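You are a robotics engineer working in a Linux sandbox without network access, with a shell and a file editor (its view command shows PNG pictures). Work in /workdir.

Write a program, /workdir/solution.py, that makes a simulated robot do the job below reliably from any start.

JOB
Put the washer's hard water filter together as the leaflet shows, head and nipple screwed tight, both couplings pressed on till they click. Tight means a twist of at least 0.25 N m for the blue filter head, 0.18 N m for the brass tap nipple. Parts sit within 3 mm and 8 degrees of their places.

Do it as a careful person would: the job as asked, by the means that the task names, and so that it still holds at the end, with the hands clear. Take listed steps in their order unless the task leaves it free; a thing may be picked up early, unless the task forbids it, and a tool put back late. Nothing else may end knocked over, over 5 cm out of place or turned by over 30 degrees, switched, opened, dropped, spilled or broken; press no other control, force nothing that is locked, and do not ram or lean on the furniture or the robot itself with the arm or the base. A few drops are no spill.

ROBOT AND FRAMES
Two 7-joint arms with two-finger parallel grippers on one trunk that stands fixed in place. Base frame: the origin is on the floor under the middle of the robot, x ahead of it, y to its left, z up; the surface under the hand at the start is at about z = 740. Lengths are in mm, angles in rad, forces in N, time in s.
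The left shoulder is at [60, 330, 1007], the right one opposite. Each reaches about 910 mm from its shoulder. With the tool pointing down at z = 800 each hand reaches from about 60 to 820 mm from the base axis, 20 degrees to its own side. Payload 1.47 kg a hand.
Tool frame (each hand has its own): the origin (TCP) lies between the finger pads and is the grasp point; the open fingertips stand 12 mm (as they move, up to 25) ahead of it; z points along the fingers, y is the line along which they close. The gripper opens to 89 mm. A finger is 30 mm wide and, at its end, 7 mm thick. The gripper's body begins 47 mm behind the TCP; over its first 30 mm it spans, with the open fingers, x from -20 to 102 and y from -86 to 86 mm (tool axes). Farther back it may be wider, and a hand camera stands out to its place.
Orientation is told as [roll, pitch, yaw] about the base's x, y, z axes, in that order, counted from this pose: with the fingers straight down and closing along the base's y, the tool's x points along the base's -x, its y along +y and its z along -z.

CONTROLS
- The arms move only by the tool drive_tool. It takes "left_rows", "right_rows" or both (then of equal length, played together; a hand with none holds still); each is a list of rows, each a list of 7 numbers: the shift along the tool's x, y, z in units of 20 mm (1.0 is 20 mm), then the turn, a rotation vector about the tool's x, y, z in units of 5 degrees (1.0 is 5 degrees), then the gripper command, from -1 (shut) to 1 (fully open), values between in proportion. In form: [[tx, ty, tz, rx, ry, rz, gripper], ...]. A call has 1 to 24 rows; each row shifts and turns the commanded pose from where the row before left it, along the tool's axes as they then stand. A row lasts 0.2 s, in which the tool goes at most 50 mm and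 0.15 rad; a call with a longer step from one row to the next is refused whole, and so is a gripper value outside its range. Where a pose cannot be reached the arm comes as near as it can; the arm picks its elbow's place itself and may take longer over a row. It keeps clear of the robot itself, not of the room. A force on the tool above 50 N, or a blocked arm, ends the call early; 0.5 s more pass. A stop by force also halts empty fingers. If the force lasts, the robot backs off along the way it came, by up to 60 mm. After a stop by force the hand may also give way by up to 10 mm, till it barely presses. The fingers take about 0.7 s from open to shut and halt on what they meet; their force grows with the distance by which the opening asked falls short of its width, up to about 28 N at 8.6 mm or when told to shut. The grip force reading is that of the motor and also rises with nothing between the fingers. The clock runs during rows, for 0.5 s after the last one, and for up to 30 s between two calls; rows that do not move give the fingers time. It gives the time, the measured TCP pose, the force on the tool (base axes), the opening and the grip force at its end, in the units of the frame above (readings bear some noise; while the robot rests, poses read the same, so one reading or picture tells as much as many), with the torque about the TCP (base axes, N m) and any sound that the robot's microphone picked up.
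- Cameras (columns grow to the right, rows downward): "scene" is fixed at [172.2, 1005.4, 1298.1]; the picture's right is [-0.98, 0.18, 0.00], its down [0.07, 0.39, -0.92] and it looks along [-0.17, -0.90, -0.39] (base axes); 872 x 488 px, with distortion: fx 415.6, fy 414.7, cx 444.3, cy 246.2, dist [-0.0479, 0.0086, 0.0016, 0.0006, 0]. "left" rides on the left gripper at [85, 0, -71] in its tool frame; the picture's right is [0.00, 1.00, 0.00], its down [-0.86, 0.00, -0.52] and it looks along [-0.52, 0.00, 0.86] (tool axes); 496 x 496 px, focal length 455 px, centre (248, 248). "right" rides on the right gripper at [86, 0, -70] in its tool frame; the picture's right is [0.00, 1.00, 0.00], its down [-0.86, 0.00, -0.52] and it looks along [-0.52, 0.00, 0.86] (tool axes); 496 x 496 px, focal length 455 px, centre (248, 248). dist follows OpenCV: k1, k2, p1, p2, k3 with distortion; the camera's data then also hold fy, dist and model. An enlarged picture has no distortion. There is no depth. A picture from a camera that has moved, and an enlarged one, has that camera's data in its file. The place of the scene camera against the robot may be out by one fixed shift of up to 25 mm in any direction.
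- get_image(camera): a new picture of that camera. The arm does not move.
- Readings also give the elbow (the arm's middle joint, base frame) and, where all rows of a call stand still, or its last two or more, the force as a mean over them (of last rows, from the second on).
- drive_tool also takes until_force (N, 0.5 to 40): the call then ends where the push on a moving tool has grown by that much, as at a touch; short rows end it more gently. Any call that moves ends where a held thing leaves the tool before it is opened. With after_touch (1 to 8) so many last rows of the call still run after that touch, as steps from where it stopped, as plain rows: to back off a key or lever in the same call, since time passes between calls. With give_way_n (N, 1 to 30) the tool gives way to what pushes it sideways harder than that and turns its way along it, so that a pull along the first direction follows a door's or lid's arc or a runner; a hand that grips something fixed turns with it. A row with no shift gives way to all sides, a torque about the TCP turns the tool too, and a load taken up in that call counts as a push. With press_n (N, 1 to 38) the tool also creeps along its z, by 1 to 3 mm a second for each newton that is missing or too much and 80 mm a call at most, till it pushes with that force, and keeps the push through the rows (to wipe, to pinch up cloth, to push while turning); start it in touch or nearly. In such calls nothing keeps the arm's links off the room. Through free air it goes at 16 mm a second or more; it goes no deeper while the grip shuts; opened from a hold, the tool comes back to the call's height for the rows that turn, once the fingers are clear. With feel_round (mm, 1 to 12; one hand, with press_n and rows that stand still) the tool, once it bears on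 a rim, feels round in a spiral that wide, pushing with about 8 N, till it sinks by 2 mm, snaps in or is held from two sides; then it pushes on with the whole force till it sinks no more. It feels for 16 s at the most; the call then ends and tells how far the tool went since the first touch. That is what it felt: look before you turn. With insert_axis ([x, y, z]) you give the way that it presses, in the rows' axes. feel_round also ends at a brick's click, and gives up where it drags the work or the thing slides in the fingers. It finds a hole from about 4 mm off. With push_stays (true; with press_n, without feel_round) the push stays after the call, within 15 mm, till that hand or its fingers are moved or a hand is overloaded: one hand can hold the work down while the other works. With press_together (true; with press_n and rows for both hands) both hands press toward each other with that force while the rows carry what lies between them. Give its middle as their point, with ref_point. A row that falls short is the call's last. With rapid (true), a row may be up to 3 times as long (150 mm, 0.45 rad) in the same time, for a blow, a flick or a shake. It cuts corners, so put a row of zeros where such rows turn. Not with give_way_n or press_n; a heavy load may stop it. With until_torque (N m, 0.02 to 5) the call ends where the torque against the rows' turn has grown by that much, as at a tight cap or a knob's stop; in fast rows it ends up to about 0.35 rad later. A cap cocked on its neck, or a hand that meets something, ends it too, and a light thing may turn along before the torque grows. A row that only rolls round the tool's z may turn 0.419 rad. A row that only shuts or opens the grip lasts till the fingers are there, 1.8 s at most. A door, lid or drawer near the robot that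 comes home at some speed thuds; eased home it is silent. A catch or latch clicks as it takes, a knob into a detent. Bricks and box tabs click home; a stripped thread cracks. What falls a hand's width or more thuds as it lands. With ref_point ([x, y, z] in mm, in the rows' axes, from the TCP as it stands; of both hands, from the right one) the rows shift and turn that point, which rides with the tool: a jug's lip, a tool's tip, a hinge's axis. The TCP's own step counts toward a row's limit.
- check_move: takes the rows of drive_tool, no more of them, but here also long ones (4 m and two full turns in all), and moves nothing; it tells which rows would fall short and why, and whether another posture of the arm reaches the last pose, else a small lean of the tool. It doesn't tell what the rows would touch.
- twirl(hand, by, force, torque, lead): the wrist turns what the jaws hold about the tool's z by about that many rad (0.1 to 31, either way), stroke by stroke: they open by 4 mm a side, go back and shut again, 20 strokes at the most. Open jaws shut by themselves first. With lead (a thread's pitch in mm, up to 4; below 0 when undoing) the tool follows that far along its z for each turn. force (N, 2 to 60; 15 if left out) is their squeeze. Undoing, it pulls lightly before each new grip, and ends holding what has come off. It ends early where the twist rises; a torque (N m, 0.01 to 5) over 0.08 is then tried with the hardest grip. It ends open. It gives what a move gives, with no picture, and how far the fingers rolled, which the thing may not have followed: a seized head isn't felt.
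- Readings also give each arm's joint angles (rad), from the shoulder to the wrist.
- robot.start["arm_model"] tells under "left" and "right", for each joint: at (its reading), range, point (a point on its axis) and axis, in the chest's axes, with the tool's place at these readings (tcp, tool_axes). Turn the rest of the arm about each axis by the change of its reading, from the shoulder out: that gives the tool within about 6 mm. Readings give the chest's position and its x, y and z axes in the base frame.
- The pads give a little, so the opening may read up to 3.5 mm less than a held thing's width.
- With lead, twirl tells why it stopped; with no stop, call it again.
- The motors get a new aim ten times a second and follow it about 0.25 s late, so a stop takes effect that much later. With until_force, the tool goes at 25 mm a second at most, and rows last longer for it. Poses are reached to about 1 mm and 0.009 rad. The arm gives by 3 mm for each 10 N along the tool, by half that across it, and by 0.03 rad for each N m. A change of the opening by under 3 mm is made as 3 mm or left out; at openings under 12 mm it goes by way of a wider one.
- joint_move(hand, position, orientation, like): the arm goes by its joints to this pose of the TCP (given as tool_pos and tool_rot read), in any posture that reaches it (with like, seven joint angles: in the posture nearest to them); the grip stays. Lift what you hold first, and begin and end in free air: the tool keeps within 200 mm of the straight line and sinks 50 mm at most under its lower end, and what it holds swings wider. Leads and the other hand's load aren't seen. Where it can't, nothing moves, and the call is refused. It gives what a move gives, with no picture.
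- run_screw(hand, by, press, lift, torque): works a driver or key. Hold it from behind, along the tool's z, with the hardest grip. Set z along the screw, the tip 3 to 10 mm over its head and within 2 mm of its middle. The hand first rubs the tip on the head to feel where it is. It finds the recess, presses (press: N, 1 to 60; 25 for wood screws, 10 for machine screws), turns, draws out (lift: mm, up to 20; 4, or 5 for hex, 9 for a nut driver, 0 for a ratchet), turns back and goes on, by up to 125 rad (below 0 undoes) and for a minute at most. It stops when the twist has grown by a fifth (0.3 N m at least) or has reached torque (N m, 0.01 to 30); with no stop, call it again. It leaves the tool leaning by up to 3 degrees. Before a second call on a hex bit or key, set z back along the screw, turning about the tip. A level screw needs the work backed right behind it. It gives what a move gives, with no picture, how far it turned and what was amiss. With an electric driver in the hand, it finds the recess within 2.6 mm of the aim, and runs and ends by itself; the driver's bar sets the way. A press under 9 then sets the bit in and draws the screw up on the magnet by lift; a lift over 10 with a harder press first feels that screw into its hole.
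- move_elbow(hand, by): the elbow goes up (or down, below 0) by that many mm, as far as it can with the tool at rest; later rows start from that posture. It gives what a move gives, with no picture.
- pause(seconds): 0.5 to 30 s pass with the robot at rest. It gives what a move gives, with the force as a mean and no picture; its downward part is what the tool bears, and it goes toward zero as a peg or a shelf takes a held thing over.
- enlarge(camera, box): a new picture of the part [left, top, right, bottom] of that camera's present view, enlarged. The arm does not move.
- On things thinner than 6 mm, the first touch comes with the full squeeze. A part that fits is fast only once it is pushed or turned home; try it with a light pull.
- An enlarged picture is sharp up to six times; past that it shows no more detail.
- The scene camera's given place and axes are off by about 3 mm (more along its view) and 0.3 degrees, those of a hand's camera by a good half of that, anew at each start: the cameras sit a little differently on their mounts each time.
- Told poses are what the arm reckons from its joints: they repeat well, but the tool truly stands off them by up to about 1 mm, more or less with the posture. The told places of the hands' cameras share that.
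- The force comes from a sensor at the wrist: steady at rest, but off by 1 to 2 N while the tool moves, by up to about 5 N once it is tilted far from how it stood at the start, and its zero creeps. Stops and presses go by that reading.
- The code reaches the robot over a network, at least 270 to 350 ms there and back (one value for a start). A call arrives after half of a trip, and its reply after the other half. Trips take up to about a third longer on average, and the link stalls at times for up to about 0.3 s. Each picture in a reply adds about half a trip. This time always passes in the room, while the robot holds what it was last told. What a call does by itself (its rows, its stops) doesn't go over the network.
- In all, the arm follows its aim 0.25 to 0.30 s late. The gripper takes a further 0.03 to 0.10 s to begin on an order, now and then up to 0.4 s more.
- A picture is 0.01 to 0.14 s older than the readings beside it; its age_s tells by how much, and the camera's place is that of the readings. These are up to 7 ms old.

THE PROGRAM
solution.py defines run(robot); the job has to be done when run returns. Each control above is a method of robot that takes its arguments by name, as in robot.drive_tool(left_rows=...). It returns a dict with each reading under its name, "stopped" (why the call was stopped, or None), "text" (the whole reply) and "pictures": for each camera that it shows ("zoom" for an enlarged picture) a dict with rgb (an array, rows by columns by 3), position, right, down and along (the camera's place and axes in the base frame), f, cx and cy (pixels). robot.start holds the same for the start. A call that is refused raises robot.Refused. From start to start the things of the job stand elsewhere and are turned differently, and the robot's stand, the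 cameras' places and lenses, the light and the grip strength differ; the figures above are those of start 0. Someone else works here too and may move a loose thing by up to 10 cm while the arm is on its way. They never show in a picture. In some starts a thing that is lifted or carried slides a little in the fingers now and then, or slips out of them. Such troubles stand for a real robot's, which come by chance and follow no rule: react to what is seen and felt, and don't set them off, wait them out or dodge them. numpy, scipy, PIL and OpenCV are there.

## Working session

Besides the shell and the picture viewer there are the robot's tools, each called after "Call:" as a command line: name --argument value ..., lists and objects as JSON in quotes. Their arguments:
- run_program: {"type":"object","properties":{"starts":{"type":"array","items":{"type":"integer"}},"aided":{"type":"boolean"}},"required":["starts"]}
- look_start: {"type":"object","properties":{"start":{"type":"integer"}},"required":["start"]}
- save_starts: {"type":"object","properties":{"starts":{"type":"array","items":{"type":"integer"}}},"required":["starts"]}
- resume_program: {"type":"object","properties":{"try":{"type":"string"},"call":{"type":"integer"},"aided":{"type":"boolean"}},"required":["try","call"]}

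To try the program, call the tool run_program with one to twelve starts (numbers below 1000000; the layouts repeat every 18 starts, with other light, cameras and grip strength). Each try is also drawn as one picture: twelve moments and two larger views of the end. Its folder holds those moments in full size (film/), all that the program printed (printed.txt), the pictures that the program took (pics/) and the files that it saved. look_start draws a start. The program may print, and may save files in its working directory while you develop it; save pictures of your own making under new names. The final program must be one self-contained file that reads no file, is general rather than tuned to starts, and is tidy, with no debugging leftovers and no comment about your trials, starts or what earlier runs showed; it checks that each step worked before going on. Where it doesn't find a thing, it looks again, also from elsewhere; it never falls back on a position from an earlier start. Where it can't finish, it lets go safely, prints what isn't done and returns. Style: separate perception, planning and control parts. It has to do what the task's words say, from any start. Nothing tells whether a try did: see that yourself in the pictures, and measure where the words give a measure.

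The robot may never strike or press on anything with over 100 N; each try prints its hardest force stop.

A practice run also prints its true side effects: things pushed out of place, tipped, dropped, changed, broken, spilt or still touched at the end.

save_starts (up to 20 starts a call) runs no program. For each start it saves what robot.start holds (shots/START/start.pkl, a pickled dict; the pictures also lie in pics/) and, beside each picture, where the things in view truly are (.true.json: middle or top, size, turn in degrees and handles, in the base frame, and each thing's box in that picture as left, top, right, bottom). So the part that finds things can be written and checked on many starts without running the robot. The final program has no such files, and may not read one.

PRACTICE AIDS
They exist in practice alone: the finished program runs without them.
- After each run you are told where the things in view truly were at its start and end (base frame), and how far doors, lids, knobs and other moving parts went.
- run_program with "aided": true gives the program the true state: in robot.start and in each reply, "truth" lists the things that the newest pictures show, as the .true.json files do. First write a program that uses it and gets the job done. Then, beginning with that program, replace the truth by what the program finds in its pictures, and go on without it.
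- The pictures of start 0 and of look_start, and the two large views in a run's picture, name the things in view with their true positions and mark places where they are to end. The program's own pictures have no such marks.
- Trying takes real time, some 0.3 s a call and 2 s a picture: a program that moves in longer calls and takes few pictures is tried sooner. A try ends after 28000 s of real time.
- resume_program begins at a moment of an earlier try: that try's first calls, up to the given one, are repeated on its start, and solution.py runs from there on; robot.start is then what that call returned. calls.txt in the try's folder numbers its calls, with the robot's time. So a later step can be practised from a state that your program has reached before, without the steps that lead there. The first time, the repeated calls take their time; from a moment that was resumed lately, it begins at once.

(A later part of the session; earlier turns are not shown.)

```bash
cd /workdir; cat src/1_parts.py
```

```text
# =====================================================================================
# The parts
# =====================================================================================

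PAINTS = ("blue", "green", "red", "orange", "brass", "yellow", "white", "steel", "grey", "black", "wood")
BLUE, GREEN, RED, ORANGE, BRASS, YELLOW, WHITE, STEEL, GREY, BLACK, WOOD = range(len(PAINTS))
ANY = -1


@dataclass
class Features:
    """What a shape shows to an eye: points on edges, on painted faces and just outside it."""

    edges: np.ndarray
    tangents: np.ndarray
    faces: np.ndarray
    paints: np.ndarray
    fringe: np.ndarray

    def moved(self, pose):
        return Features(pose.apply(self.edges), self.tangents @ pose.R.T,
                        pose.apply(self.faces), self.paints, pose.apply(self.fringe))

    def kept(self, test):
        edge, face = test(self.edges), test(self.faces)
        return Features(self.edges[edge], self.tangents[edge], self.faces[face], self.paints[face],
                        self.fringe[test(self.fringe)])

    @staticmethod
    def joined(pieces):
        return Features(*(np.concatenate(arrays) for arrays in zip(*(vars(p).values() for p in pieces))))


class Solid:
    """A solid of revolution about z.

    Its outline is a loop of (radius, height, paint): outward along the bottom, up the outside
    and back. The paint is that of the face which starts at that corner.
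    """

    GRID = 0.1
    STEPS = np.concatenate([np.arange(0.5, 4, 0.5), np.arange(4, 64, 1.2)])

    def __init__(self, *outline):
        self.corners = np.array([corner[:2] for corner in outline], float)
        self.paints = np.array([corner[2] for corner in outline])
        self.sides = np.roll(self.corners, -1, 0) - self.corners
        self.normals = unit(self.sides[:, ::-1] * [1, -1])
        self.radius, self.height = self.corners.max(0)
        self.filled = np.zeros((int(self.height / self.GRID) + 20, int(self.radius / self.GRID) + 20), np.uint8)
        cv2.fillPoly(self.filled, [np.round((self.corners + [0, 1]) / self.GRID).astype(np.int32)], 1)
        self.filled = cv2.erode(self.filled, np.ones((3, 3), np.uint8))

    def contains(self, points):
        rows = np.clip((points[..., 2] + 1) / self.GRID + 0.5, 0, self.filled.shape[0] - 1)
        columns = np.minimum(np.hypot(points[..., 0], points[..., 1]) / self.GRID + 0.5, self.filled.shape[1] - 1)
        return self.filled[rows.astype(int), columns.astype(int)] > 0

    def hides(self, points, eye, steps=STEPS):
        """Which points lie behind the solid; all in its own frame."""
        return self.contains(points[:, None] + unit(eye - points)[:, None] * steps[:, None]).any(1)

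    def depth_below(self, axis):
        """How far the solid reaches below its origin when its axis points this way."""
        return float(np.max(self.corners[:, 0] * np.hypot(axis[0], axis[1]) - self.corners[:, 1] * axis[2]))

    def features(self, pose, eye):
        sight = eye - pose.p
        across = unit(np.cross(pose.z, sight + 1e-6))
        facing = Pose(pose.p, np.column_stack([np.cross(across, pose.z), across, pose.z]))
        bearing = round(angle_between(sight, pose.z) / (2 * DEG))
        return self._seen_from(bearing, round(8 * np.log(np.linalg.norm(sight)))).moved(facing)

    @lru_cache(maxsize=4000)
    def _seen_from(self, bearing, remoteness):
        eye = np.exp(remoteness / 8) * np.array([np.sin(2 * DEG * bearing) + 1e-6, 0, np.cos(2 * DEG * bearing)])
        edges, tangents = self._edges(eye)
        faces, paints = self._faces(eye)
        middle = UP * self.height / 2
        outward = unit(np.cross(tangents, eye - edges))
        outward *= np.sign(np.sum(outward * (edges - middle), 1))[:, None]
        fringe = (edges + 3 * outward)[::2]
        fringe = fringe[~self.hides(fringe, eye, np.arange(-60, 60, 1.0))]
        return Features(edges, tangents, faces, paints, fringe).kept(lambda points: ~self.hides(points, eye))

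    def _facing(self, side, radius, height, angles, eye):
        return self.normals[side, 0] * (eye[0] * np.cos(angles) - radius) + self.normals[side, 1] * (eye[2] - height)

    @staticmethod
    def around(radius, height, angles):
        return np.stack(np.broadcast_arrays(radius * np.cos(angles), radius * np.sin(angles), height), -1)

    def _edges(self, eye, spacing=1.3):
        points, tangents = [], []
        for i, (radius, height) in enumerate(self.corners):
            if radius > 1:
                angles = np.linspace(0, 2 * np.pi, int(2 * np.pi * radius / spacing), endpoint=False)
                before, after = (self._facing(side, radius, height, angles, eye) > 0 for side in (i - 1, i))
                sharp = self.normals[i - 1] @ self.normals[i] < 0.8 or self.paints[i - 1] != self.paints[i]
                angles = angles[(before ^ after) | (before & after & sharp)]
                points.append(self.around(radius, height, angles))
                tangents.append(self.around(1.0, 0.0, angles + np.pi / 2))
            (outward, upward), length = self.normals[i], np.linalg.norm(self.sides[i])
            if outward > 0.1 and length > 1.5:
                cosine = (outward * radius - upward * (eye[2] - height)) / (outward * eye[0])
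                for angle in (np.arccos(cosine), -np.arccos(cosine)) if abs(cosine) < 1 else ():
                    along = self.corners[i] + np.arange(spacing / 2, length, spacing)[:, None] * unit(self.sides[i])
                    points.append(self.around(along[:, 0], along[:, 1], angle))
                    tangents.append(self.around(*unit(self.sides[i]), np.full(len(along), angle)))
        return np.concatenate(points), np.concatenate(tangents)

    def _faces(self, eye, count=900):
        areas = (self.corners[:, 0] + self.sides[:, 0] / 2) * np.linalg.norm(self.sides, axis=1)
        chance = np.random.default_rng(0)
        side = chance.choice(len(areas), count, p=areas / areas.sum())
        radius, height = (self.corners[side] + chance.uniform(0.1, 0.9, (count, 1)) * self.sides[side]).T
        angles = chance.uniform(0, 2 * np.pi, count)
        seen = self._facing(side, radius, height, angles, eye) > chance.random(count) * np.linalg.norm(eye)
        seen &= self.paints[side] != ANY
        return self.around(radius, height, angles)[seen], self.paints[side][seen]


def bossed_disc(paint):
    return Solid((5.6, 0, paint), (19, 0, paint), (19, 2.8, paint), (9, 2.8, paint), (9, 12, paint), (5.6, 12, ANY))


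def cartridge(height, paint, side):
    return Solid((6.2, 0, paint), (18.5, 0, side), (18.5, height, paint), (6.2, height, ANY),
                 (5.5, height - 1, ANY), (5.5, 1, ANY))


def coupling(collar, body):
    return Solid((7.6, 0, collar), (13.2, 0, collar), (13.2, 17, collar), (11.1, 17, body), (11.1, 27, body),
                 (6.3, 31, body), (6.6, 36, body), (5.9, 46, body), (4, 46, ANY), (4, 18, ANY), (7.6, 18, ANY))


@dataclass(frozen=True, eq=False)
class Part:
    """A part of the filter. Its origin is the middle of its bottom face, as it is to be fitted."""

    name: str
    shape: Solid
    key_paint: int
    width: float = 0.0  # between the fingers when it is taken upright
    tips: float = 0.0  # height of the fingertips over its origin in that grip
    girth: float = 0.0  # between the fingers when it is taken lying
    lies_at: tuple = ()  # tilts at which it can rest on its side
    reversible: bool = False


STRAINER = Part("steel strainer", bossed_disc(STEEL), STEEL, 18.0, 5.5)
WHITE_CARTRIDGE = Part("white cartridge", cartridge(36, WHITE, STEEL), WHITE, 37.0, 22.0, 37.0, (90 * DEG,), True)
DIVIDER = Part("green divider", bossed_disc(GREEN), GREEN, 18.0, 5.5)
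ORANGE_CARTRIDGE = Part("orange cartridge", cartridge(26, ORANGE, ORANGE), ORANGE, 37.0, 13.0, 37.0, (90 * DEG,), True)
RING = Part("sealing ring", Solid((23.8, 0, BLACK), (27.5, 0, BLACK), (27.5, 5, BLACK), (23.8, 5, BLACK)),
            BLACK, 9.0, -0.5, reversible=True)
HEAD = Part("filter head", Solid((23.5, 0, BLUE), (27.5, 0, BLUE), (27.5, 18.4, BLUE), (25.8, 20, BLUE),
                                 (14.6, 20, BLUE), (14.6, 31, BLUE), (11.2, 31, BLUE), (10.5, 30, BLUE),
                                 (10.5, 20, ANY), (0, 20, ANY), (0, 14, ANY), (23.5, 14, BLUE)),
            BLUE, 55.0, 4.0, 55.0, (90 * DEG,))
WASHER = Part("screen washer", Solid((0, 0, RED), (9.9, 0, RED), (9.9, 2.9, RED), (5.7, 2.9, ANY), (5.7, 11, ANY),
                                     (4.6, 13, ANY), (2.5, 14, ANY), (0, 14, ANY)),
              RED, 11.4, 5.5, 19.8, (112 * DEG,))
NIPPLE = Part("tap nipple", Solid((4, 0, BRASS), (9.9, 0, BRASS), (9.9, 11, BRASS), (14, 11, BRASS),
                                  (14, 21.6, BRASS), (7, 21.6, BRASS), (7, 36.8, BRASS), (5.8, 38, BRASS),
                                  (4, 38, ANY)),
              BRASS, 28.0, 12.0, 28.0, (92 * DEG, 114 * DEG, 70 * DEG))
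YELLOW_COUPLING = Part("yellow coupling", coupling(YELLOW, STEEL), YELLOW, 22.2, 18.5, 26.4, (100 * DEG,))
GREY_COUPLING = Part("grey coupling", coupling(GREY, GREY), GREY, 22.2, 18.5, 26.4, (100 * DEG,))

REST_HEIGHT, REST_RADIUS = 13.0, 36.0
RING_BORE, NECK_RADIUS = 23.8, 23.0
RING_WALL = 23.4  # from the ring's middle to the middle of a grip on its wall
BASE_HEIGHT, BASE_HALF_WIDTH, BASE_BACK, BASE_FRONT = 12.0, 29.0, -34.0, 74.0
SPIGOT_PLACE, SPIGOT_TOP = 56.0, 28.0
FLANGE_HEIGHT, ROD_HEIGHT, NECK_TOP, PORT_TOP = 83.0, 98.8, 102.0, 122.0
SPIGOT = Part("spigot", Solid((0, 0, ANY), (7, 0, BLUE), (7, 14.8, BLUE), (5.8, 16, BLUE), (3.8, 16, BLACK), (0, 16, ANY)), WOOD)
FLANGE = Part("flange", Solid((23, 0, BLUE), (27.5, 0, BLUE), (27.5, 3, BLUE), (23, 3, ANY)), BLUE)
ROD = Part("rod", Solid((0, 0, ANY), (5, 0, ANY), (5, 1, WHITE), (3.2, 3, WHITE), (0, 3, ANY)), WHITE)
TUBE = Solid((0, 0, ANY), (23, 0, ANY), (23, 72, ANY), (0, 72, ANY))


class BowlShape:
    """The bowl: its origin is under the tube's axis and its x axis points to the spigot."""

    radius, height = 27.5, NECK_TOP

    def __init__(self):
        angles = np.linspace(0, np.pi / 2, 14)
        corners = [(BASE_FRONT, 1, 20.0), (BASE_BACK, 1, 14.0), (BASE_BACK, -1, 14.0), (BASE_FRONT, -1, 20.0)]
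        loop = np.concatenate([
            np.array([x - np.sign(x) * r, y * (BASE_HALF_WIDTH - r), 0]) + Solid.around(r, 0.0, angles + i * np.pi / 2)
            for i, (x, y, r) in enumerate(corners)])
        loop = np.vstack([loop, loop[:1]])
        lengths = np.concatenate([[0], np.cumsum(np.linalg.norm(np.diff(loop, axis=0), axis=1))])
        self.rim = np.column_stack([np.interp(np.arange(0, lengths[-1], 1.6), lengths, c) for c in loop.T])
        self.along = unit(np.roll(self.rim, -1, 0) - np.roll(self.rim, 1, 0))
        self.deck = np.array([(x, y, BASE_HEIGHT) for x in np.arange(-26, 66, 5.0) for y in np.arange(-22.5, 23, 5)])

    def features(self, pose, eye):
        eye = pose.inverse().apply(eye)
        outward = np.cross(self.along, UP)
        near = np.sum(outward * (eye - self.rim), 1) > 0
        outline = self.rim + np.where(near, 0.5, BASE_HEIGHT - 0.5)[:, None] * UP
        base = Features(outline, self.along, self.deck, np.full(len(self.deck), BLUE), (outline + 4 * outward)[::2])
        foot = UP * BASE_HEIGHT
        spigot = SPIGOT.shape.features(Pose(foot + [SPIGOT_PLACE, 0, 0], np.eye(3)), eye)
        low = Features.joined([base, replace(spigot, fringe=spigot.fringe[:0])])
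        low = low.kept(lambda points: ~TUBE.hides(points - foot, eye - foot, np.arange(0, 150, 3.0)))
        flange = FLANGE.shape.features(Pose(UP * FLANGE_HEIGHT, np.eye(3)), eye)
        return Features.joined([low, replace(flange, fringe=flange.fringe[:0])]).moved(pose)


BOWL = Part("filter bowl", BowlShape(), BLUE, 55.0, 74.0)


@dataclass(frozen=True)
class Step:
    """A step of the leaflet. The heights are those of the part's origin over the table."""

    part: Part
    mouth: float  # where it meets the rim of its seat
    lodged: float  # how far the hand can lower it without force
    home: float
    pitch: float = 0.0  # of its thread
    twist: float = 0.0  # N m to tighten it with
    clicks: bool = False

    @property
    def drops_in(self):
        """Whether the part falls into a hollow when it is let go."""
        return not (self.pitch or self.clicks or self.part is RING)


LEAFLET = (
    Step(STRAINER, NECK_TOP, NECK_TOP - STRAINER.tips, 12.0),
    Step(WHITE_CARTRIDGE, NECK_TOP, NECK_TOP - WHITE_CARTRIDGE.tips, 24.0),
    Step(DIVIDER, NECK_TOP, NECK_TOP - DIVIDER.tips, 60.0),
    Step(ORANGE_CARTRIDGE, NECK_TOP, NECK_TOP - ORANGE_CARTRIDGE.tips, 72.0),
    Step(RING, NECK_TOP, NECK_TOP - RING.tips, 86.0),
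    Step(HEAD, NECK_TOP, 100.0, 91.0, pitch=3.0, twist=0.45),
    Step(WASHER, PORT_TOP, PORT_TOP - WASHER.tips, 110.5),
    Step(NIPPLE, PORT_TOP, 120.0, 113.0, pitch=1.8, twist=0.3),
    Step(YELLOW_COUPLING, 151.0, 146.0, 135.0, clicks=True),
    Step(GREY_COUPLING, SPIGOT_TOP, 23.0, 12.0, clicks=True),
)


@dataclass(frozen=True)
class Thing:
    """A part where it is believed to be; `match` tells how well a picture bore that out."""

    part: Part
    pose: Pose
    match: float = 0.0

    @property
    def middle(self):
        return self.pose.p + self.pose.z * self.part.shape.height / 2

    @property
    def tilt(self):
        return angle_between(self.pose.z, UP)

    @property
    def raised(self):
        """Whether a ring lies on its rest, not on the table."""
        return self.pose.p[2] > TABLE + REST_HEIGHT / 2

    @property
    def heading(self):
        """Where the top of a thing on the table leans to, or where the bowl's spigot is."""
        return heading_of(np.cross(self.pose.R[:, 1], UP))
```

```bash
cd /workdir; sed -n 1,420p src/4_control.py
```

```text
# =====================================================================================
# Control
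# =====================================================================================

FULLY_OPEN = 89.0
TOUCH = 3.5  # N
NUDGE = 12.0  # N
PRESS = 38.0  # N
BOWL_WEIGHT = 2.4  # N, with what is in it
SNUG = 3.6  # how far the ring is drawn back against the neck


class Refusal(Trouble):
    """The robot would not make a move."""


class Link:
    """The line to the robot; it keeps the newest readings."""

    def __init__(self, robot):
        self.robot, self.reading = robot, robot.start

    def call(self, control, **arguments):
        try:
            reply = getattr(self.robot, control)(**arguments)
        except self.robot.Refused as refusal:
            raise Refusal(f"{control} was refused: {refusal}") from None
        if "left_tool_pos" in reply:
            self.reading = reply
        return reply


class Hand:
    """One arm with its gripper and camera. `aim` is the commanded pose, `load` what it holds."""

    def __init__(self, link, side):
        self.link, self.side = link, side
        start = link.reading
        self.arm = Arm(start["arm_model"][side], Pose(np.array(start["chest position"], float), np.transpose(start["chest axes"])))
        self.lens = Lens(start["pictures"][side], self.pose)
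        self.aim, self.asked = self.pose, min(self.opening, FULLY_OPEN)
        self.load = None
        self.steadying = False

    def _read(self, name):
        return np.array(self.link.reading[f"{self.side}_{name}"], float)

    @property
    def pose(self):
        return Pose(self._read("tool_pos"), Rotation.from_euler("xyz", self._read("tool_rot")).as_matrix() @ TOOL_DOWN)

    @property
    def opening(self):
        return float(self._read("opening"))

    @property
    def joints(self):
        return self._read("joint angles")

    @property
    def load_height(self):
        return float((self.pose @ self.load.pose).p[2] - TABLE)

    def view(self, focus, radius=None, past_load=True):
        """A picture: the whole view, or an enlargement of a ball round the focus."""
        if radius is None:
            picture = self.link.call("get_image", camera=self.side)["pictures"][self.side]
        else:
            box = self.lens.box_round(self.pose, focus, radius)
            picture = self.link.call("enlarge", camera=self.side, box=box)["pictures"]["zoom"]
        if self.lens.cast is None:
            self.lens.learn_cast(picture)
        view = View(picture, self.lens, self.pose, self.opening, focus)
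        if self.load and past_load:
            view.cover((view.tool @ self.load.pose).apply(outline_points(self.load.part)), 1.5)
        return view

    def weigh(self):
        """The downward pull on the wrist."""
        self.link.call("pause", seconds=0.5)
        return -float(self._read("wrist_force")[2])

    @property
    def slack(self):
        """Whether the fingers have closed in as far as they were asked to."""
        return self.opening < self.asked + 1.5

    def _check_load(self):
        if self.load and self.slack:
            raise Trouble(f"the {self.load.part.name} has slipped")

    def follow(self, poses, **guards):
        """Go through the poses, one row each; return the robot's replies."""
        replies = []
        for first in range(0, len(poses), 24):
            batch = poses[first:first + 24]
            steps = [start.inverse() @ end for start, end in zip([self.aim, *batch], batch)]
            rows = [[*map(float, step.p / 20), *map(float, turn_between(np.eye(3), step.R) / (5 * DEG)),
                     float(2 * self.asked / FULLY_OPEN - 1)] for step in steps]
            replies.append(self.link.call("drive_tool", **{f"{self.side}_rows": rows}, **guards))
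            strayed = np.linalg.norm(self.pose.p - batch[-1].p) > 3 and "until_force" not in guards
            self.aim = self.pose if replies[-1]["stopped"] or strayed else batch[-1]
            self._check_load()
            if replies[-1]["stopped"]:
                break
        return replies

    @staticmethod
    def line(start, goal, step):
        rotation = turn_between(start.R, goal.R)
        count = int(max(np.linalg.norm(goal.p - start.p) / step, np.linalg.norm(rotation) / 0.14)) + 1
        return [Pose(start.p + k * (goal.p - start.p), turn(k * rotation) @ start.R) for k in np.arange(1, count + 1) / count]

    def slide(self, goal, step=20.0):
        """Go straight to the goal, through free air."""
        stopped = self.follow(self.line(self.aim, goal, step))[-1]["stopped"]
        if stopped:
            raise Trouble(stopped)

    def withdraw(self):
        self.slide(backed_off(self.aim), 12.0)

    def feel(self, goal, slow=10.0, force=TOUCH):
        """Go straight toward the goal, the last stretch slowly; tell whether something was touched."""
        way = goal.p - self.aim.p
        brink = goal.shifted(-unit(way) * slow)
        quick = self.line(self.aim, brink, 10.0) if np.linalg.norm(way) > slow + 2 else []
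        poses = quick + (self.line(brink if quick else self.aim, goal, 1.3) if slow or not quick else [])
        return bool(self.follow(poses, until_force=force)[-1]["stopped"])

    def trim(self, goal):
        """Go to the goal and take up what the arm falls short of it by; tell whether the way was free."""
        if self.feel(goal, 0.0, 6.0):
            return False
        short = goal.p - self.pose.p
        if np.linalg.norm(short[:2]) > 0.25:
            self.slide(self.aim.shifted(short))
        return True

    def swing(self, goal, angles):
        """Go to the goal by the joints."""
        reply = self.link.call("joint_move", hand=self.side, position=goal.p.tolist(), like=angles.tolist(),
                               orientation=Rotation.from_matrix(goal.R @ TOOL_DOWN).as_euler("xyz").tolist())
        self.aim = self.pose if reply["stopped"] else goal
        self._check_load()
        if reply["stopped"]:
            raise Trouble(reply["stopped"])

    def twirl(self, twist, pitch):
        """Screw down what stands between the fingers, by a good turn; tell whether it is tight."""
        reply = self.link.call("twirl", hand=self.side, by=8.0, force=20, torque=twist, lead=pitch)
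        self.aim, self.asked = self.pose, min(self.opening, FULLY_OPEN)
        return "rose to the torque" in reply["text"]

    def open_to(self, width):
        if abs(width - self.asked) > 1:
            self.asked = float(np.clip(width, 0, FULLY_OPEN))
            self.follow([self.aim])

    def close_on(self, width):
        """Squeeze something this wide; tell whether it is there."""
        self.open_to(max(width - 11, 4.5))
        return max(width - 4.5, self.asked + 1.5) < self.opening < width + 3.5

    def let_go(self, width):
        self.load = None
        self.open_to(width)


class Mover:
    """Takes the hands about the room."""

    def __init__(self, planner):
        self.planner, self.hands = planner, planner.hands

    def _go(self, hand, goal):
        if np.linalg.norm(goal.p - hand.pose.p) < 2 and np.linalg.norm(turn_between(hand.pose.R, goal.R)) < 0.03:
            return
        for route in islice(self.planner.routes(hand, goal), 6):
            try:
                for pose, angles in route:
                    hand.swing(pose, angles)
                return
            except Refusal:
                continue
        self.planner.dead_ends.append((hand, goal))
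        raise NoWay(f"no clear way for the {hand.side} hand")

    def park(self, hand):
        self._go(hand, hand.arm.parking)

    def travel(self, hand, goal):
        """Take a hand to the goal, with the other one out of the way unless it is needed."""
        other = next(h for h in self.hands if h is not hand)
        if not other.steadying:
            try:
                self.park(other)
            except NoWay:
                self.park(hand)
                self.park(other)
        self._go(hand, goal)


class Scout:
    """Points the cameras at things and keeps the world up to date with what they show."""

    SURVEY = ((500, 130, 185), (480, -130, 175), (440, -410, 150), (660, -300, 165))

    def __init__(self, world, mover):
        self.world, self.mover, self.hands = world, mover, mover.hands
        self.sides = cycle((70 * DEG, 100 * DEG, 50 * DEG))
        self.hard_to_see = set()

    def _take_up(self, hands, target, distance, slope, heading):
        """Bring one of the hands to where its camera looks at the target."""
        hand, pose = self.mover.planner.viewpoint(hands, target, distance, slope, heading)
        if not hand.load:
            hand.open_to(FULLY_OPEN)
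        self.mover.travel(hand, pose)
        return hand

    def _view_from(self, target, distance, slope, heading):
        hand = self._take_up(self.hands[:1] if target[1] > 60 else self.hands[1:], target, distance, slope, heading)
        return hand, hand.view(target)

    def _recognise(self, hand, view, wanted):
        """Look closely at each spot that might be a wanted part, and keep the best sighting of each."""
        things, spigot = self.world.things, []
        loose = [step.part for step in LEAFLET if step.part not in self.world.fitted]
        if BOWL in things and BOWL not in wanted:
            view.cover(things[BOWL].pose.apply(np.vstack([outline_points(FLANGE) + UP * z for z in (BASE_HEIGHT, PORT_TOP)])))
            spigot.append(self.world.seat(SPIGOT, BASE_HEIGHT).middle)

        def vacant(place):
            taken = spigot + [thing.middle for thing in things.values() if thing.match > 0.62 or thing.part not in wanted]
            return self.world.room.holds(place) and all(level_distance(place, other) > 28 for other in taken)

        guesses = sorted((guess for part in wanted for guess in detect(view, part, vacant)), key=BY_MATCH, reverse=True)
        visited = []
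        for guess in guesses:
            needed = things[guess.part].match - 0.1 if guess.part in things else 0.3
            if guess.match < needed or not vacant(guess.middle) or any(level_distance(guess.middle, v) < 20 for v in visited):
                continue
            visited.append(guess.middle)
            best = identify(hand.view(guess.middle, 95 if guess.part is BOWL else 48), guess, loose)
            if best.part in wanted and best.match > (things[best.part].match if best.part in things else GOOD_MATCH):
                things[best.part] = best

    def survey(self):
        """Look over the whole table."""
        for x, y, heading in self.SURVEY:
            hand, view = self._view_from(np.array([x, y, TABLE]), 560, 66 * DEG, heading * DEG)
            self.world.room.add(view)
            self._recognise(hand, view, [BOWL] + [step.part for step in LEAFLET])
        if not self.world.things:
            raise Trouble("none of the parts is to be seen")
        self.world.room.measure(self.world.things.values())

    def search(self, part):
        """Look for a part whose place isn't known, where it was and then everywhere; tell whether it is found."""
        lookouts = [(self.world.last_seen[part], 400, 70, 180)] if part in self.world.last_seen else []
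        lookouts += [((x, y), 560, 66, heading) for x, y, heading in self.SURVEY]
        lookouts += [((x, y), 430, 60, 180 - np.sign(y) * 60) for x in (380, 620) for y in (-380, -130, 130)]
        for place, distance, slope, heading in lookouts:
            if part in self.world.things:
                break
            try:
                self._recognise(*self._view_from(at_height(place, TABLE), distance, slope * DEG, heading * DEG), [part])
            except Trouble:
                continue
        return part in self.world.things

    def locate(self, part):
        if not self.search(part):
            raise Trouble(f"the {part.name} is nowhere to be seen")
        return self.world.things[part]

    def confirm(self, hand, part):
        """Look at a part from where the hand is; it has to be about where it was."""
        thing = self.world.things[part]
        focus, radius = (thing.pose.apply([15, 0, 35]), 85) if part is BOWL else (thing.middle, part.shape.radius + 28)
        seen = recheck(hand.view(focus, radius), thing)
        if seen.match < (0.28 if level_distance(seen.middle, thing.middle) < 5 else GOOD_MATCH):
            self.world.forget(part)
            raise Trouble(f"the {part.name} is not where it was")
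        self.world.things[part] = seen
        return seen

    def sight_landmark(self, hand, part=None):
        """Measure where the seat for this part is, and put the bowl there."""
        for again in (False, True):
            if again or part is GREY_COUPLING:
                self.confirm(hand, BOWL)
            landmark = self.world.landmark(part)
            view = hand.view(landmark.middle, landmark.part.shape.radius + 14)
            seen = fit_landmark(view, landmark)
            if seen.match > 0.42:
                bowl = self.world.things[BOWL]
                self.world.things[BOWL] = replace(bowl, pose=bowl.pose.shifted(at_height(seen.pose.p - landmark.pose.p, 0)))
                return view, seen
        raise Hidden(f"the {landmark.part.name} does not show clearly")

    def sight_load(self, hand):
        """Measure how the held part sits between the fingers; if that fails, it is to be gripped anew, once."""
        held = Thing(hand.load.part, hand.pose @ hand.load.pose)
        seen = fit_in_hand(hand.view(held.middle, held.part.shape.radius + 20, past_load=False), hand.load)
        if seen.match > POOR_MATCH:
            hand.load = seen
        elif held.part not in self.hard_to_see:
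            self.hard_to_see.add(held.part)
            raise Trouble(f"the {held.part.name} does not show clearly in the hand")

    def calibrate(self, hand):
        """Learn how the hand's camera truly sits, from opposite views of the top of the filter."""
        if hand.lens.calibrated:
            return
        landmark = self.world.landmark()
        top = landmark.pose.p + UP * (landmark.part.shape.height + 16)
        hand.open_to(FULLY_OPEN)
        sightings = []
        for pose in self.mover.planner.opposite_views(hand, top):
            self.mover.travel(hand, pose)
            if not sightings:
                self.confirm(hand, BOWL)
            view, seen = self.sight_landmark(hand)
            sightings.append((view, seen.middle))
        hand.lens.calibrate(sightings)
        if not hand.lens.calibrated:
            raise Trouble("the views of the bowl do not agree")

    def _nearest_hand(self, point):
        return min(self.hands, key=lambda hand: np.linalg.norm(hand.pose.p - point))

    def peer_in(self, step):
        """Look into a part's hollow from above; tell whether the part shows, and whether it sticks out."""
        self.locate(BOWL)
        mouth = self.world.seat(step.part, step.mouth).pose.p
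        hand = self._nearest_hand(mouth)
        self._take_up([hand], mouth, 190, 62 * DEG, heading_of(hand.pose.R[:, 0]))
        try:
            self.sight_landmark(hand)
        except Hidden:
            return True, True
        home, mouth = (self.world.seat(step.part, height) for height in (step.home, step.mouth))
        view = hand.view((home.middle + mouth.pose.p) / 2, (step.mouth - step.home) / 3 + 25)
        on_rim = step.part is WASHER and paint_share(view, mouth.pose.apply(Solid.around(13.0, 0.0, HEADINGS)), RED) > 0.14
        return on_rim or (shows_ribs if step.part is STRAINER else shows_paint)(view, home), on_rim

    def inspect(self, step):
        """The part as it sits on its seat, seen from the side; each look is from another side than the last."""
        bowl = self.locate(BOWL)
        seat = self.world.seat(step.part, (step.home + step.mouth) / 2)
        hand = self._nearest_hand(seat.middle)
        self._take_up([hand], (seat.middle + bowl.middle) / 2, 260, 35 * DEG, bowl.heading + next(self.sides))
        if level_distance(self.confirm(hand, BOWL).pose.p, bowl.pose.p) > 6 or step.part is not GREY_COUPLING:
            seat = self.world.seat(step.part, (step.home + step.mouth) / 2)
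        view = hand.view(seat.middle, (step.mouth - step.home + step.part.shape.height) / 3 + step.part.shape.radius + 8)
        if step.part is RING:
            return fit_ring(view, self.world.seat(RING, step.home))
        return fit_height(view, seat, step.home - 3, step.mouth + 4)


class Worker:
    """Handles the parts: takes, sets down, seats, screws and presses them."""

    SEARCH = ((0, 0), (-1.2, 0), (0, 1.1), (0, -1.1), (1.2, 0), (0, 0), (-2.4, 0), (-1.2, 1.4), (-1.2, -1.4), (2.4, 0))

    def __init__(self, world, mover, scout):
        self.world, self.mover, self.scout, self.planner = world, mover, scout, mover.planner
        self.left, self.right = mover.hands

    def _close_in(self, hand, pose, width, part):
        """From the standoff, come in along the fingers and grip."""
        hand.slide(backed_off(pose, STANDOFF - 15))
        barred = hand.feel(pose, 5.0, 5.0) and np.linalg.norm(hand.pose.p - pose.p) > 2
        if barred or not hand.close_on(width):
            self.planner.dead_ends.append((hand, pose))
            raise Trouble(f"the fingers {'met something on their way to' if barred else 'missed'} the {part.name}")

    def take(self, grasp):
        """Make the grasp, after a close look, and lift the thing a little."""
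        hand, part = grasp.hand, grasp.load.part
        believed = self.world.things[part]
        hand.open_to(min(hand.asked, grasp.opening))
        self.mover.travel(hand, backed_off(grasp.pose))
        hand.open_to(grasp.opening)
        seen = self.scout.confirm(hand, part)
        swivel = wrap(seen.heading - believed.heading)
        if np.linalg.norm(seen.middle - believed.middle) > 9 or max(abs(swivel), abs(seen.tilt - believed.tilt)) > 10 * DEG:
            raise Replan
        correction = Pose(at_height(seen.middle, believed.middle[2]), tilted(swivel)) @ Pose(-believed.middle, np.eye(3))
        pose = correction @ grasp.pose
        self._close_in(hand, pose, grasp.width, part)
        if part is RING and seen.raised and self.world.rest is None:
            self.world.rest = seen.middle
        short = hand.pose.inverse().apply(pose.p) * [part is not RING, 0, 1]
        hand.load = replace(grasp.load, pose=grasp.load.pose.shifted(short))
        if part is not BOWL:
            self.world.forget(part)
        hand.slide(hand.aim.shifted(UP * 28), 10.0)

    def set_down(self, hand, goal):
        pose = goal.pose @ hand.load.pose.inverse()
        self.mover.travel(hand, pose.shifted(UP * 28))
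        hand.feel(pose.shifted(-UP * 6), 12.0)
        part, width = hand.load.part, hand.opening
        self.world.things[part] = goal if goal.tilt > 30 * DEG or part is BOWL else resting(part, goal.pose.p, 0.0, 0.0)
        hand.let_go(width + (10 if part is RING else 18))
        hand.withdraw()

    def move(self, grasp, goals_for):
        """Take a thing and set it down at the best of the goals."""
        self.take(grasp)
        if grasp.load.part is not BOWL:
            self.scout.sight_load(grasp.hand)
        self.set_down(grasp.hand, self.planner.landing(grasp.hand, goals_for))

    def _line_up(self, hand, step):
        """Wait over the seat, measure seat and load, and give the pose that puts one on the other."""
        for _ in range(3):
```

```bash
cd /workdir; sed -n 418,609p src/4_control.py; cat src/5_job.py
```

```text
    def _line_up(self, hand, step):
        """Wait over the seat, measure seat and load, and give the pose that puts one on the other."""
        for _ in range(3):
            poses, costs = self.planner.seatings(hand, step, hand.load, hand.opening)
            costs += [0.3 * np.linalg.norm(turn_between(hand.pose.R, pose.R)) for pose in poses]
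            self.mover.travel(hand, cheapest(poses, costs, f"fit the {step.part.name}").shifted(HOVER * UP))
            self.scout.sight_landmark(hand, step.part)
            self.scout.sight_load(hand)
            axis = hand.pose.R @ hand.load.pose.z
            if angle_between(axis, UP) < 8 * DEG:
                axes = turn(np.cross(axis, UP) / np.sinc(angle_between(axis, UP) / np.pi)) @ hand.pose.R
                return Pose(self.world.seat(step.part, step.mouth).pose.p - axes @ hand.load.pose.p, axes)
        raise Trouble(f"the {step.part.name} does not hang straight")

    @staticmethod
    def _lift_off(hand, unladen, height):
        """Lift the held part off its seat and tell whether it came; if the bowl hangs on, that is set down again."""
        hand.slide(hand.aim.shifted(UP * 7), 3.0)
        if hand.weigh() > unladen + 0.55 * BOWL_WEIGHT:
            hand.feel(hand.aim.shifted(-UP * 14), 99.0)
            return False
        hand.slide(hand.aim.shifted(UP * (height - hand.load_height)), 10.0)
        return True

    def _lower_in(self, hand, step):
        """Lower the held part into its seat, trying places round about if it meets the rim."""
        depth = step.mouth - step.lodged
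        for offset in self.SEARCH:
            mouth = self._line_up(hand, step)
            unladen = hand.weigh()
            if hand.trim(mouth.shifted(mouth.R[:, :2] @ offset + 5 * UP)):
                hand.feel(hand.aim.shifted(-UP * (5 + depth + 2)), 99.0, NUDGE if step.drops_in or step.clicks else TOUCH)
            if hand.load_height < step.lodged + min(0.6 * depth, 2.5) or not self._lift_off(hand, unladen, step.mouth + HOVER):
                return
        raise Trouble(f"the {step.part.name} does not go into its seat")

    def _hook_on(self, hand, step):
        """Hook the ring's far side over the neck, draw it snug so that the held side is clear, and tip that down."""
        mouth = self._line_up(hand, step)
        middle = mouth.apply(hand.load.pose.p)
        far = unit(at_height(middle - mouth.apply(UP * finger_reach(RING.width)), 0.0))
        hook = middle + RING_BORE * far

        def hooked(tilt, out, up):
            return Pose(hook + out * far + up * UP, turn(np.cross(UP, far) * tilt * DEG)) @ mouth.shifted(-hook)

        if not hand.trim(hooked(12, 4.0, 6.0)):
            raise Trouble("the sealing ring met something over the neck")
        hand.feel(hooked(12, 4.0, -3.0), 99.0)
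        hand.slide(hooked(12, -SNUG, -3.0), 1.5)
        hand.follow([hooked(tilt, -SNUG, -3.0 - (12 - tilt) / 7) for tilt in range(11, 1, -1)], until_force=TOUCH)

    def _press_home(self, hand, step):
        """Press the held coupling down till it clicks; the arm gives, so it aims below the seat."""
        goal = hand.aim.shifted(-UP * (hand.load_height - step.home + 17))
        for _ in range(3):
            replies = hand.follow(hand.line(hand.aim, goal, 1.2), until_force=PRESS)
            if any(sound in reply["text"] for reply in replies for sound in ("click", "snap")):
                self.world.fast.add(step.part)
            if step.part in self.world.fast or not replies[-1]["stopped"]:
                break
        hand.slide(hand.pose)

    @staticmethod
    def _leave(hand):
        hand.let_go(hand.opening + 12)
        hand.withdraw()

    def seat(self, hand, step):
        """Put the held part on its seat, press it home if it is a coupling, and let go."""
        if step.part is RING:
            self._hook_on(hand, step)
        else:
            self._lower_in(hand, step)
        if step.clicks:
            self._press_home(hand, step)
        elif step.drops_in:
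            hand.slide(hand.pose.shifted(0.4 * UP))
        self.world.fitted[step.part] = step.lodged if step.pitch else step.home
        self._leave(hand)

    def _take_on_seat(self, grasp):
        hand = grasp.hand
        hand.open_to(grasp.width + 12)
        self.mover.travel(hand, backed_off(grasp.pose))
        unladen = hand.weigh()
        self._close_in(hand, grasp.pose, grasp.width, grasp.load.part)
        hand.load = grasp.load
        return hand, unladen

    def press_again(self, step, seen):
        """Take hold of a coupling on its seat and press it home."""
        hand, _ = self._take_on_seat(self.planner.grasp_on_seat(step, seen))
        self._press_home(hand, step)
        self._leave(hand)

    def take_off(self, step, seen):
        """Lift a part that sits askew off its seat and set it down on the table."""
        hand, unladen = self._take_on_seat(self.planner.grasp_on_seat(step, seen))
        if not self._lift_off(hand, unladen, step.mouth + 40):
            self._leave(hand)
            return
        del self.world.fitted[step.part]
        self.world.fast.discard(step.part)
        self.scout.sight_load(hand)
        self.set_down(hand, self.planner.put_aside(hand))

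    def _reach_down(self, height, opening, along=np.zeros(3)):
        """Lower the fingertips over the filter to this height, pushing down what is in their way."""
        hand, pose = self.planner.fingertips_at(self.world.seat(ROD, height).pose.p, opening, along)
        self.scout.calibrate(hand)
        hand.open_to(opening)
        self.mover.travel(hand, backed_off(pose))
        with suppress(Hidden):
            self.scout.sight_landmark(hand)
        if hand.trim(backed_off(fingers_at(self.world.seat(ROD, height).pose.p, pose.R, opening), 20.0)):
            hand.feel(backed_off(hand.aim, -20.0), 99.0, NUDGE)
        return hand

    def tamp(self, step):
        """Push a part that sticks out of its hollow down to the rim."""
        self._reach_down(step.mouth + 1, 13.0).withdraw()

    def smooth_down(self, step, ring):
        """With a finger on either side of the neck, push a ring that is wedged aslant down to its flange."""
        self._reach_down(step.home + RING.shape.height + 1, 2 * NECK_RADIUS + 3, level(ring.heading)).withdraw()

    def steady_bowl(self):
        """Pinch the base with the left hand."""
        hand = self.left
        pose = self.planner.hold_pose(self.world.things[BOWL].pose)
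        if not np.isfinite(self.planner.rate_landings(hand, [pose], HOLD_OPENING, [BOWL])[0]):
            raise Trouble("no way to hold the base")
        hand.open_to(HOLD_OPENING)
        self.mover.travel(hand, backed_off(pose))
        self._close_in(hand, self.planner.hold_pose(self.scout.confirm(hand, BOWL).pose), 2 * BASE_HALF_WIDTH, BOWL)
        hand.steadying = True

    def free_bowl(self):
        self.left.open_to(HOLD_OPENING)
        self.left.steadying = False
        self.left.withdraw()

    def screw(self, step):
        """With the base held, turn the part down its thread till it is tight."""
        hand, part = self.right, step.part

        def grip_point(height):
            return self.world.seat(part, height + part.tips + finger_reach(part.width)).pose.p

        self.steady_bowl()
        height = self.world.fitted[part]
        hand.open_to(part.width + 12)
        start = self.planner.screwing_grip(hand, grip_point(height))
        self.mover.travel(hand, backed_off(start))
        self.scout.sight_landmark(hand)
        self._close_in(hand, Pose(grip_point(height), start.R), part.width, part)
        for _ in range(6):
            if hand.twirl(step.twist, step.pitch):
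                self.world.fast.add(part)
                break
            height = max(height - step.pitch * 8.0 / (2 * np.pi), step.home)
            hand.slide(Pose(grip_point(height), tool_axes(heading_of(hand.pose.R[:, 0]))))
        self.world.fitted[part] = step.home
        hand.open_to(part.width + 12)
        hand.withdraw()
        self.mover.park(hand)
        self.free_bowl()

    def make_safe(self):
        """After a mishap: get the hands away from things, and put down what they hold."""
        for hand in (self.right, self.left):
            if hand.load:
                load, slack, hand.load = hand.load, hand.slack, None
                self.world.last_seen[load.part] = hand.pose.p
                if slack:
                    hand.open_to(0)
                if hand.opening > 3:
                    hand.load = load
                elif load.part is BOWL:
                    self.world.forget(BOWL)
            elif hand.asked < hand.opening - 1.5:
                hand.open_to(hand.opening + 12)
            hand.steadying = False
            if hand.pose.p[2] < TABLE + 220:
                hand.feel(backed_off(hand.aim, 55), 0.0, 15.0)
        for hand in (self.right, self.left):
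            if hand.load:
                self.scout.locate(BOWL)
                self.set_down(hand, self.planner.put_aside(hand))


# =====================================================================================
# The job
# =====================================================================================


class Job:
    """Works through the leaflet, checking each step and trying it again if need be."""

    TRIES = 12

    def __init__(self, robot):
        link = Link(robot)
        self.world = World()
        self.planner = Planner(self.world, (Hand(link, "left"), Hand(link, "right")))
        self.mover = Mover(self.planner)
        self.scout = Scout(self.world, self.mover)
        self.worker = Worker(self.world, self.mover, self.scout)
        self.done = []
        self.fetches = Counter()

    def persist(self, action, *arguments):
        """Do something, making things safe and starting it anew after each mishap."""
        tries = 0.0
        while tries < self.TRIES:
            try:
                return action(*arguments)
            except Replan:
                tries += 0.3
            except Trouble as trouble:
                tries += 1.0
                print(f"Trying again: {trouble}.")
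                self.tidy(self.worker.make_safe)
        raise Trouble("too many tries")

    @staticmethod
    def tidy(action, *arguments):
        try:
            action(*arguments)
        except Trouble as trouble:
            print(f"While clearing up: {trouble}.")

    def station_bowl(self):
        """See to it that the bowl stands where both hands can work on it."""
        bowl = self.scout.locate(BOWL)
        moved = self.world.station is None or level_distance(bowl.pose.p, self.world.station) > 15
        if moved and NIPPLE not in self.world.fast:
            move = self.planner.move_to_station()
            if move:
                self.worker.move(*move)
            self.world.station = self.world.things[BOWL].pose.p

    def make_room(self, part):
        """Take the bowl away from a part that may lie against it."""
        bowl, thing = self.world.things[BOWL], self.world.things.get(part)
        if thing is None or level_distance(thing.middle, bowl.pose.apply([20, 0, 0])) < 110:
            self.worker.move(*self.planner.move_to_station(elsewhere=True))
            self.world.last_seen[part] = bowl.pose.apply([20, 0, 0])

    def find(self, step):
        """Make sure that the part is known to be on the table, or on its seat, where it may have fallen."""
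        part = step.part
        self.fetches[part] += 1
        if self.fetches[part] % 3 == 0:
            self.make_room(part)
        if not self.scout.search(part):
            if not (self.scout.peer_in(step)[0] if step.drops_in else self.scout.inspect(step).match > FAIR_MATCH):
                raise Trouble(f"the {part.name} is nowhere to be seen")
            self.world.fitted[part] = step.lodged

    def fetch(self, step):
        """Get the part into a hand, upright; stand it up or shift it first if it needs that."""
        for _ in range(4):
            thing = self.scout.locate(step.part)
            grasp = self.planner.grasp_to_fit(thing, step) if thing.tilt < 30 * DEG else None
            if grasp:
                self.scout.calibrate(grasp.hand)
                self.worker.take(grasp)
                return grasp.hand
            self.worker.move(*self.planner.prepare(thing))
        raise Trouble(f"the {step.part.name} does not stay upright")

    def missing(self, part):
        """A part is not on its seat: take note of it and have the step done anew."""
        del self.world.fitted[part]
        raise Trouble(f"the {part.name} is not on its seat")

    def settle_in(self, step):
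        """See to it that a part which drops into a hollow has done so."""
        for _ in range(4):
            shows, sticks_out = self.scout.peer_in(step)
            if not shows and self.scout.search(step.part):
                self.missing(step.part)
            if not sticks_out:
                return
            self.worker.tamp(step)
        raise Trouble(f"the {step.part.name} does not drop in")

    def work_home(self, step):
        """Screw or press a part on its seat till it is fast and is seen to be home."""
        part = step.part
        for turns in range(4):
            seen = self.scout.inspect(step)
            if seen.match < FAIR_MATCH:
                seen = self.scout.inspect(step)
            if seen.match < FAIR_MATCH:
                self.missing(part)
            height = self.world.fitted[part] = max(seen.pose.p[2] - TABLE, step.home)
            if height < step.home + 3 + step.clicks and seen.tilt < 8 * DEG and (part is RING or part in self.world.fast):
                return
            if turns and (part is RING or step.pitch and height > step.lodged - 2):
                self.worker.take_off(step, seen)
                raise Trouble(f"the {part.name} sat askew")
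            if part is RING:
                self.worker.smooth_down(step, seen)
            elif step.pitch:
                self.station_bowl()
                self.worker.screw(step)
            else:
                self.worker.press_again(step, seen)
        raise Trouble(f"the {part.name} does not go home")

    def fit(self, step):
        """One step of the leaflet: put the part on its seat, work it home and see that it is."""
        part = step.part
        self.scout.locate(BOWL)
        if part not in self.world.fitted:
            self.find(step)
        if part not in self.world.fitted:
            self.station_bowl()
            self.scout.calibrate(self.worker.right)
            self.worker.seat(self.fetch(step), step)
        if step.drops_in:
            self.settle_in(step)
        else:
            self.work_home(step)
        self.world.fitted[part] = step.home

    def run(self):
        try:
            self.persist(self.scout.survey)
            for step in LEAFLET[len(self.done):]:
                self.persist(self.fit, step)
                self.done.append(step)
        except Trouble as trouble:
            print(f"Giving up: {trouble}.")
        for hand in self.planner.hands:
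            self.tidy(self.mover.park, hand)
        undone = [step.part.name for step in LEAFLET if step not in self.done]
        print(f"Not fitted: {', '.join(undone)}." if undone else "The filter is put together.")


def run(robot):
    Job(robot).run()
```

```bash
cd /workdir; cat dev/trace.py; cat /tmp/p1.py; cat dev/lg.sh
```

```text
# ---------------- dev trace ----------------
import pickle as _pk, time as _tm, traceback as _tb, json as _js
np.set_printoptions(precision=1, suppress=True, linewidth=200)
_L = open("log.txt", "w"); _S = {"n": 0, "pic": 0, "truth": {}, "fits": [], "depth": 0, "clock": 0}
_TN = {'steel strainer': STRAINER, 'white pleated cartridge': WHITE_CARTRIDGE, 'green divider': DIVIDER, 'orange descaler cartridge': ORANGE_CARTRIDGE, 'black sealing ring': RING, 'blue filter head': HEAD, 'red screen washer': WASHER, 'brass tap nipple': NIPPLE, 'yellow hose coupling': YELLOW_COUPLING, 'grey hose coupling': GREY_COUPLING, 'clear filter bowl': BOWL}
def _log(*a):
    print(f"{_S['n']:4d} {_S['clock']:6.1f}", *a, file=_L, flush=True)
_call = Link.call
def _traced(self, control, **k):
    try:
        r = _call(self, control, **k)
    except Trouble as e:
        _log("REFUSED", control, k.get("hand"), np.array(k.get("position", 0)), np.array(k.get("orientation", 0)) / DEG, np.array(k.get("like", 0)), str(e)[24:]); raise
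    _S["n"] += 1; _S["clock"] = r.get("clock", _S["clock"])
    if control in ("get_image", "enlarge"):
        _S["pic"] += 1
        t = r.get("truth") or []
        t = t["things"] if isinstance(t, dict) else t
        _S["truth"] = {_TN[x["name"]]: x for x in t if x["name"] in _TN}
        return r
    side = k.get("hand") or ("left" if "left_rows" in k else "right")
    extra = [l for l in r["text"].split("\n") if l and not l.startswith(("left_", "right_", "chest", "clock", "head pan", "left joints", "right joints"))]
    rows = k.get(side + "_rows"); R = Rotation.from_euler("xyz", r[side + "_tool_rot"]).as_matrix() @ TOOL_DOWN
    what = f"rows{len(rows)} g{(rows[-1][6] + 1) * 44.5:.0f}" + "".join(f" {a[6]}{v:.2g}" for a, v in k.items() if a.startswith("until")) if rows else control[:5]
    dq = f" dq{np.abs(np.array(k['like']) - r[side + '_joint angles']).max():.2f}" if "like" in k else ""
    _log("   ", side[0].upper(), what, r[side + "_tool_pos"], f"h{heading_of(R[:, 0]) / DEG:.0f} l{angle_between(-R[:, 2], UP) / DEG:.0f}{dq}", "F", r[side + "_wrist_force"], "T", r[side + "_wrist_torque"], "o", r[side + "_opening"], " | ".join(e[:18] if e.startswith("stopped in row") and "as was asked" in e else e[:170] for e in extra))
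    return r
Link.call = _traced
_vinit = View.__init__
def _vi(self, picture, lens, tool, opening, focus):
    self.rec = dict(pic=_S["pic"], mount=(lens.mount.p, lens.mount.R), cast=lens.cast, error=lens.error, calibrated=lens.calibrated, opening=opening, focus=focus, covers=None)
    self.truth = _S["truth"]; _vinit(self, picture, lens, tool, opening, focus); self.rec["covers"] = []; self.rec["shift"] = camera_pose(picture).p - self.told.p; self.rec["resid"] = (lens.offsets[-1], turn_between(tool.R, self.tool.R), tool.R)
View.__init__ = _vi
_vc = View.cover
def _cover(self, points, margin=0.0):
    if self.rec["covers"] is not None: self.rec["covers"].append((points, margin))
    _vc(self, points, margin)
View.cover = _cover
def _flat(t): return (t.part.name, t.pose.p, t.pose.R, t.match)
def _wrapfit(name):
    f = globals()[name]
    def g(view, thing, *a):
        _S["depth"] += 1
        try: out = f(view, thing, *a)
        finally: _S["depth"] -= 1
        if _S["depth"]: return out
        w, b = out, thing
        if name == "fit_in_hand": w, b = (Thing(t.part, view.tool @ t.pose) for t in (out, thing))
        part = BOWL if out.part in (FLANGE, SPIGOT, ROD) else out.part
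        t = view.truth.get(part); note = ""
        if t:
            c = np.array(t["centre"], float); m = w.middle
            if part is BOWL:
                c = c + (36 if out.part is SPIGOT else -20) * level(t["yaw"] * DEG); c[2] = m[2]
            note = f"err {m - c} true tilt {t['tilt']}" + (f" yaw {t['yaw']}" if part is BOWL else "")
        _log(f"  {name} p{view.rec['pic']} {out.part.name} m{out.match:.2f} at {w.middle} tilt {w.tilt / DEG:.1f} h{w.heading / DEG:.0f} moved {w.middle - b.middle}", note)
        _S["fits"].append(dict(view.rec, fn=name, thing=_flat(thing), args=() if name == "identify" else a, out=_flat(out), truth=t))
        return out
    globals()[name] = g
for _n in ("identify", "recheck", "fit_landmark", "fit_in_hand", "fit_height", "fit_ring"): _wrapfit(_n)
def _show(x):
    if isinstance(x, Step): return x.part.name
    if isinstance(x, Part): return x.name
    if isinstance(x, Hand): return x.side
    if isinstance(x, Thing): return f"{x.part.name}@{x.middle} t{x.tilt / DEG:.0f} h{x.heading / DEG:.0f}"
    if isinstance(x, Grasp): return f"{x.hand.side} {x.load.part.name} cost {x.cost:.1f}"
    return ""
def _wrapm(cls, name):
    f = getattr(cls, name)
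    def g(self, *a):
        _log(f"{name.upper()}", *map(_show, a))
        try: return f(self, *a)
        except Trouble as e:
            if not getattr(e, "told", 0): _log("TROUBLE", type(e).__name__, e); e.told = 1
            raise
    setattr(cls, name, g)
for _c, _ns in ((Job, "fit station_bowl make_room"), (Worker, "take set_down seat screw steady_bowl make_safe press_again tamp smooth_down take_off"), (Scout, "survey inspect")):
    for _n in _ns.split(): _wrapm(_c, _n)
_cal = Lens.calibrate
def _calib(self, s):
    r = _cal(self, s); _log("CALIBRATED", f"{r:.2f}", self.error[:3], self.error[3:] * 1000); return r
Lens.calibrate = _calib
# checkpoints
import io as _io, base64 as _b64, zlib as _zl
def _named():
    d = {k: v for k, v in globals().items() if isinstance(v, (Part, Step)) or (isinstance(v, type) and v.__module__ == Job.__module__)}
    d.update({f"step{i}": s for i, s in enumerate(LEAFLET)}); return d
def _dumps(job):
    ids = {id(v): k for k, v in _named().items()}; ids[id(job.planner.hands[0].link.robot)] = "robot"; ids[id(job.planner.hands[0].link.reading)] = "reading"
    ids[id(job.world.room.cells)] = "cells"; ids[id(job.world.room.colours)] = "colours"
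    class P(_pk.Pickler):
        def persistent_id(self, o): return ids.get(id(o))
    f = _io.BytesIO(); P(f).dump(job); return _b64.b64encode(_zl.compress(f.getvalue())).decode()
def _loads(blob, robot):
    d = dict(_named(), robot=robot, reading=robot.start, cells=Room().cells, colours=[])
    class U(_pk.Unpickler):
        def persistent_load(self, k): return d[k]
    return U(_io.BytesIO(_zl.decompress(_b64.b64decode(blob)))).load()
def _ckpt(cls, name):
    f = getattr(cls, name)
    def g(self, *a):
        if _S.get("job"): open("ckpt.txt", "a").write(f"{_S['n']} {name} {_dumps(_S['job'])}\n")
        return f(self, *a)
    setattr(cls, name, g)
for _c, _n in ((Job, "fit"), (Worker, "seat"), (Worker, "screw")): _ckpt(_c, _n)
_pi = Scout.peer_in
def _peer(self, step):
    out = _pi(self, step); t = _S["truth"].get(step.part); _log("PEER", step.part.name, out, t and (t["centre"], t["tilt"])); return out
Scout.peer_in = _peer
_sr = shows_ribs
def shows_ribs(view, strainer):
    pixels = np.round(view.project(strainer.pose.apply(Solid.around(15.0, 2.8, np.arange(0, 360, 4) * DEG)))).astype(int)
    _log(f"  ribs p{view.rec['pic']} {np.median(np.abs(np.diff(view.tone[..., 1][tuple(np.clip(pixels, 0, len(view.tone) - 1).T[::-1])]))):.2f}"); return _sr(view, strainer)
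_ps = paint_share
def paint_share(v, p, k):
    r = _ps(v, p, k); _S["depth"] or _log(f"  paint p{v.rec['pic']} {PAINTS[k]} {r:.2f}"); return r
_BLOB = None; _EXP = None
def run(robot):
    if _BLOB:
        job = _loads(_BLOB, robot); globals()["_RESUMED"] = 1; Scout.survey = lambda self: None; _S["n"] = _N0; job.__dict__.setdefault("fetches", Counter())
    else: job = _MAKE(robot) if "_MAKE" in globals() else Job(robot)
    job.TRIES = _TRIES; _S["job"] = None
    try:
        if _EXP: _EXP(job)
        else:
            _S["job"] = job
            job.run()
    except Exception:
        _log("CRASH", _tb.format_exc()); print(_tb.format_exc()[-900:])
    r = job.world.room
    _log("END", len(job.done), f"cpu {_tm.process_time():.0f}")
    _pk.dump(dict(fits=_S["fits"], room=(r.near, r.wall, r.back, r.clutter)), open("fits.pkl", "wb"))
import re
def sub(f,a,b,n=1):
    s=open(f).read(); assert s.count(a)>=1,(f,a); assert n==0 or s.count(a)==n,(f,a,s.count(a)); open(f,'w').write(s.replace(a,b))
H,P,V,L,C,J=[f'/workdir/src/{x}.py' for x in '0_head 1_parts 2_perception 3_planning 4_control 5_job'.split()]
#!/bin/bash
# lg.sh run from to
awk -v a=$2 -v b=$3 '$1>=a && $1<=b' /workdir/runs/$1/log.txt | sed -E 's/ T \[[^]]*\]//; s/stopped in row ([0-9]+) \([a-z]+ hand\): the (force|torque)[^|]*/STOP\1 /; s/^ *([0-9]+) +[0-9.]+ +/\1 /; s/ moved \[[^]]*\]//; s/  +/ /g' | cut -c1-${W:-170}
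```

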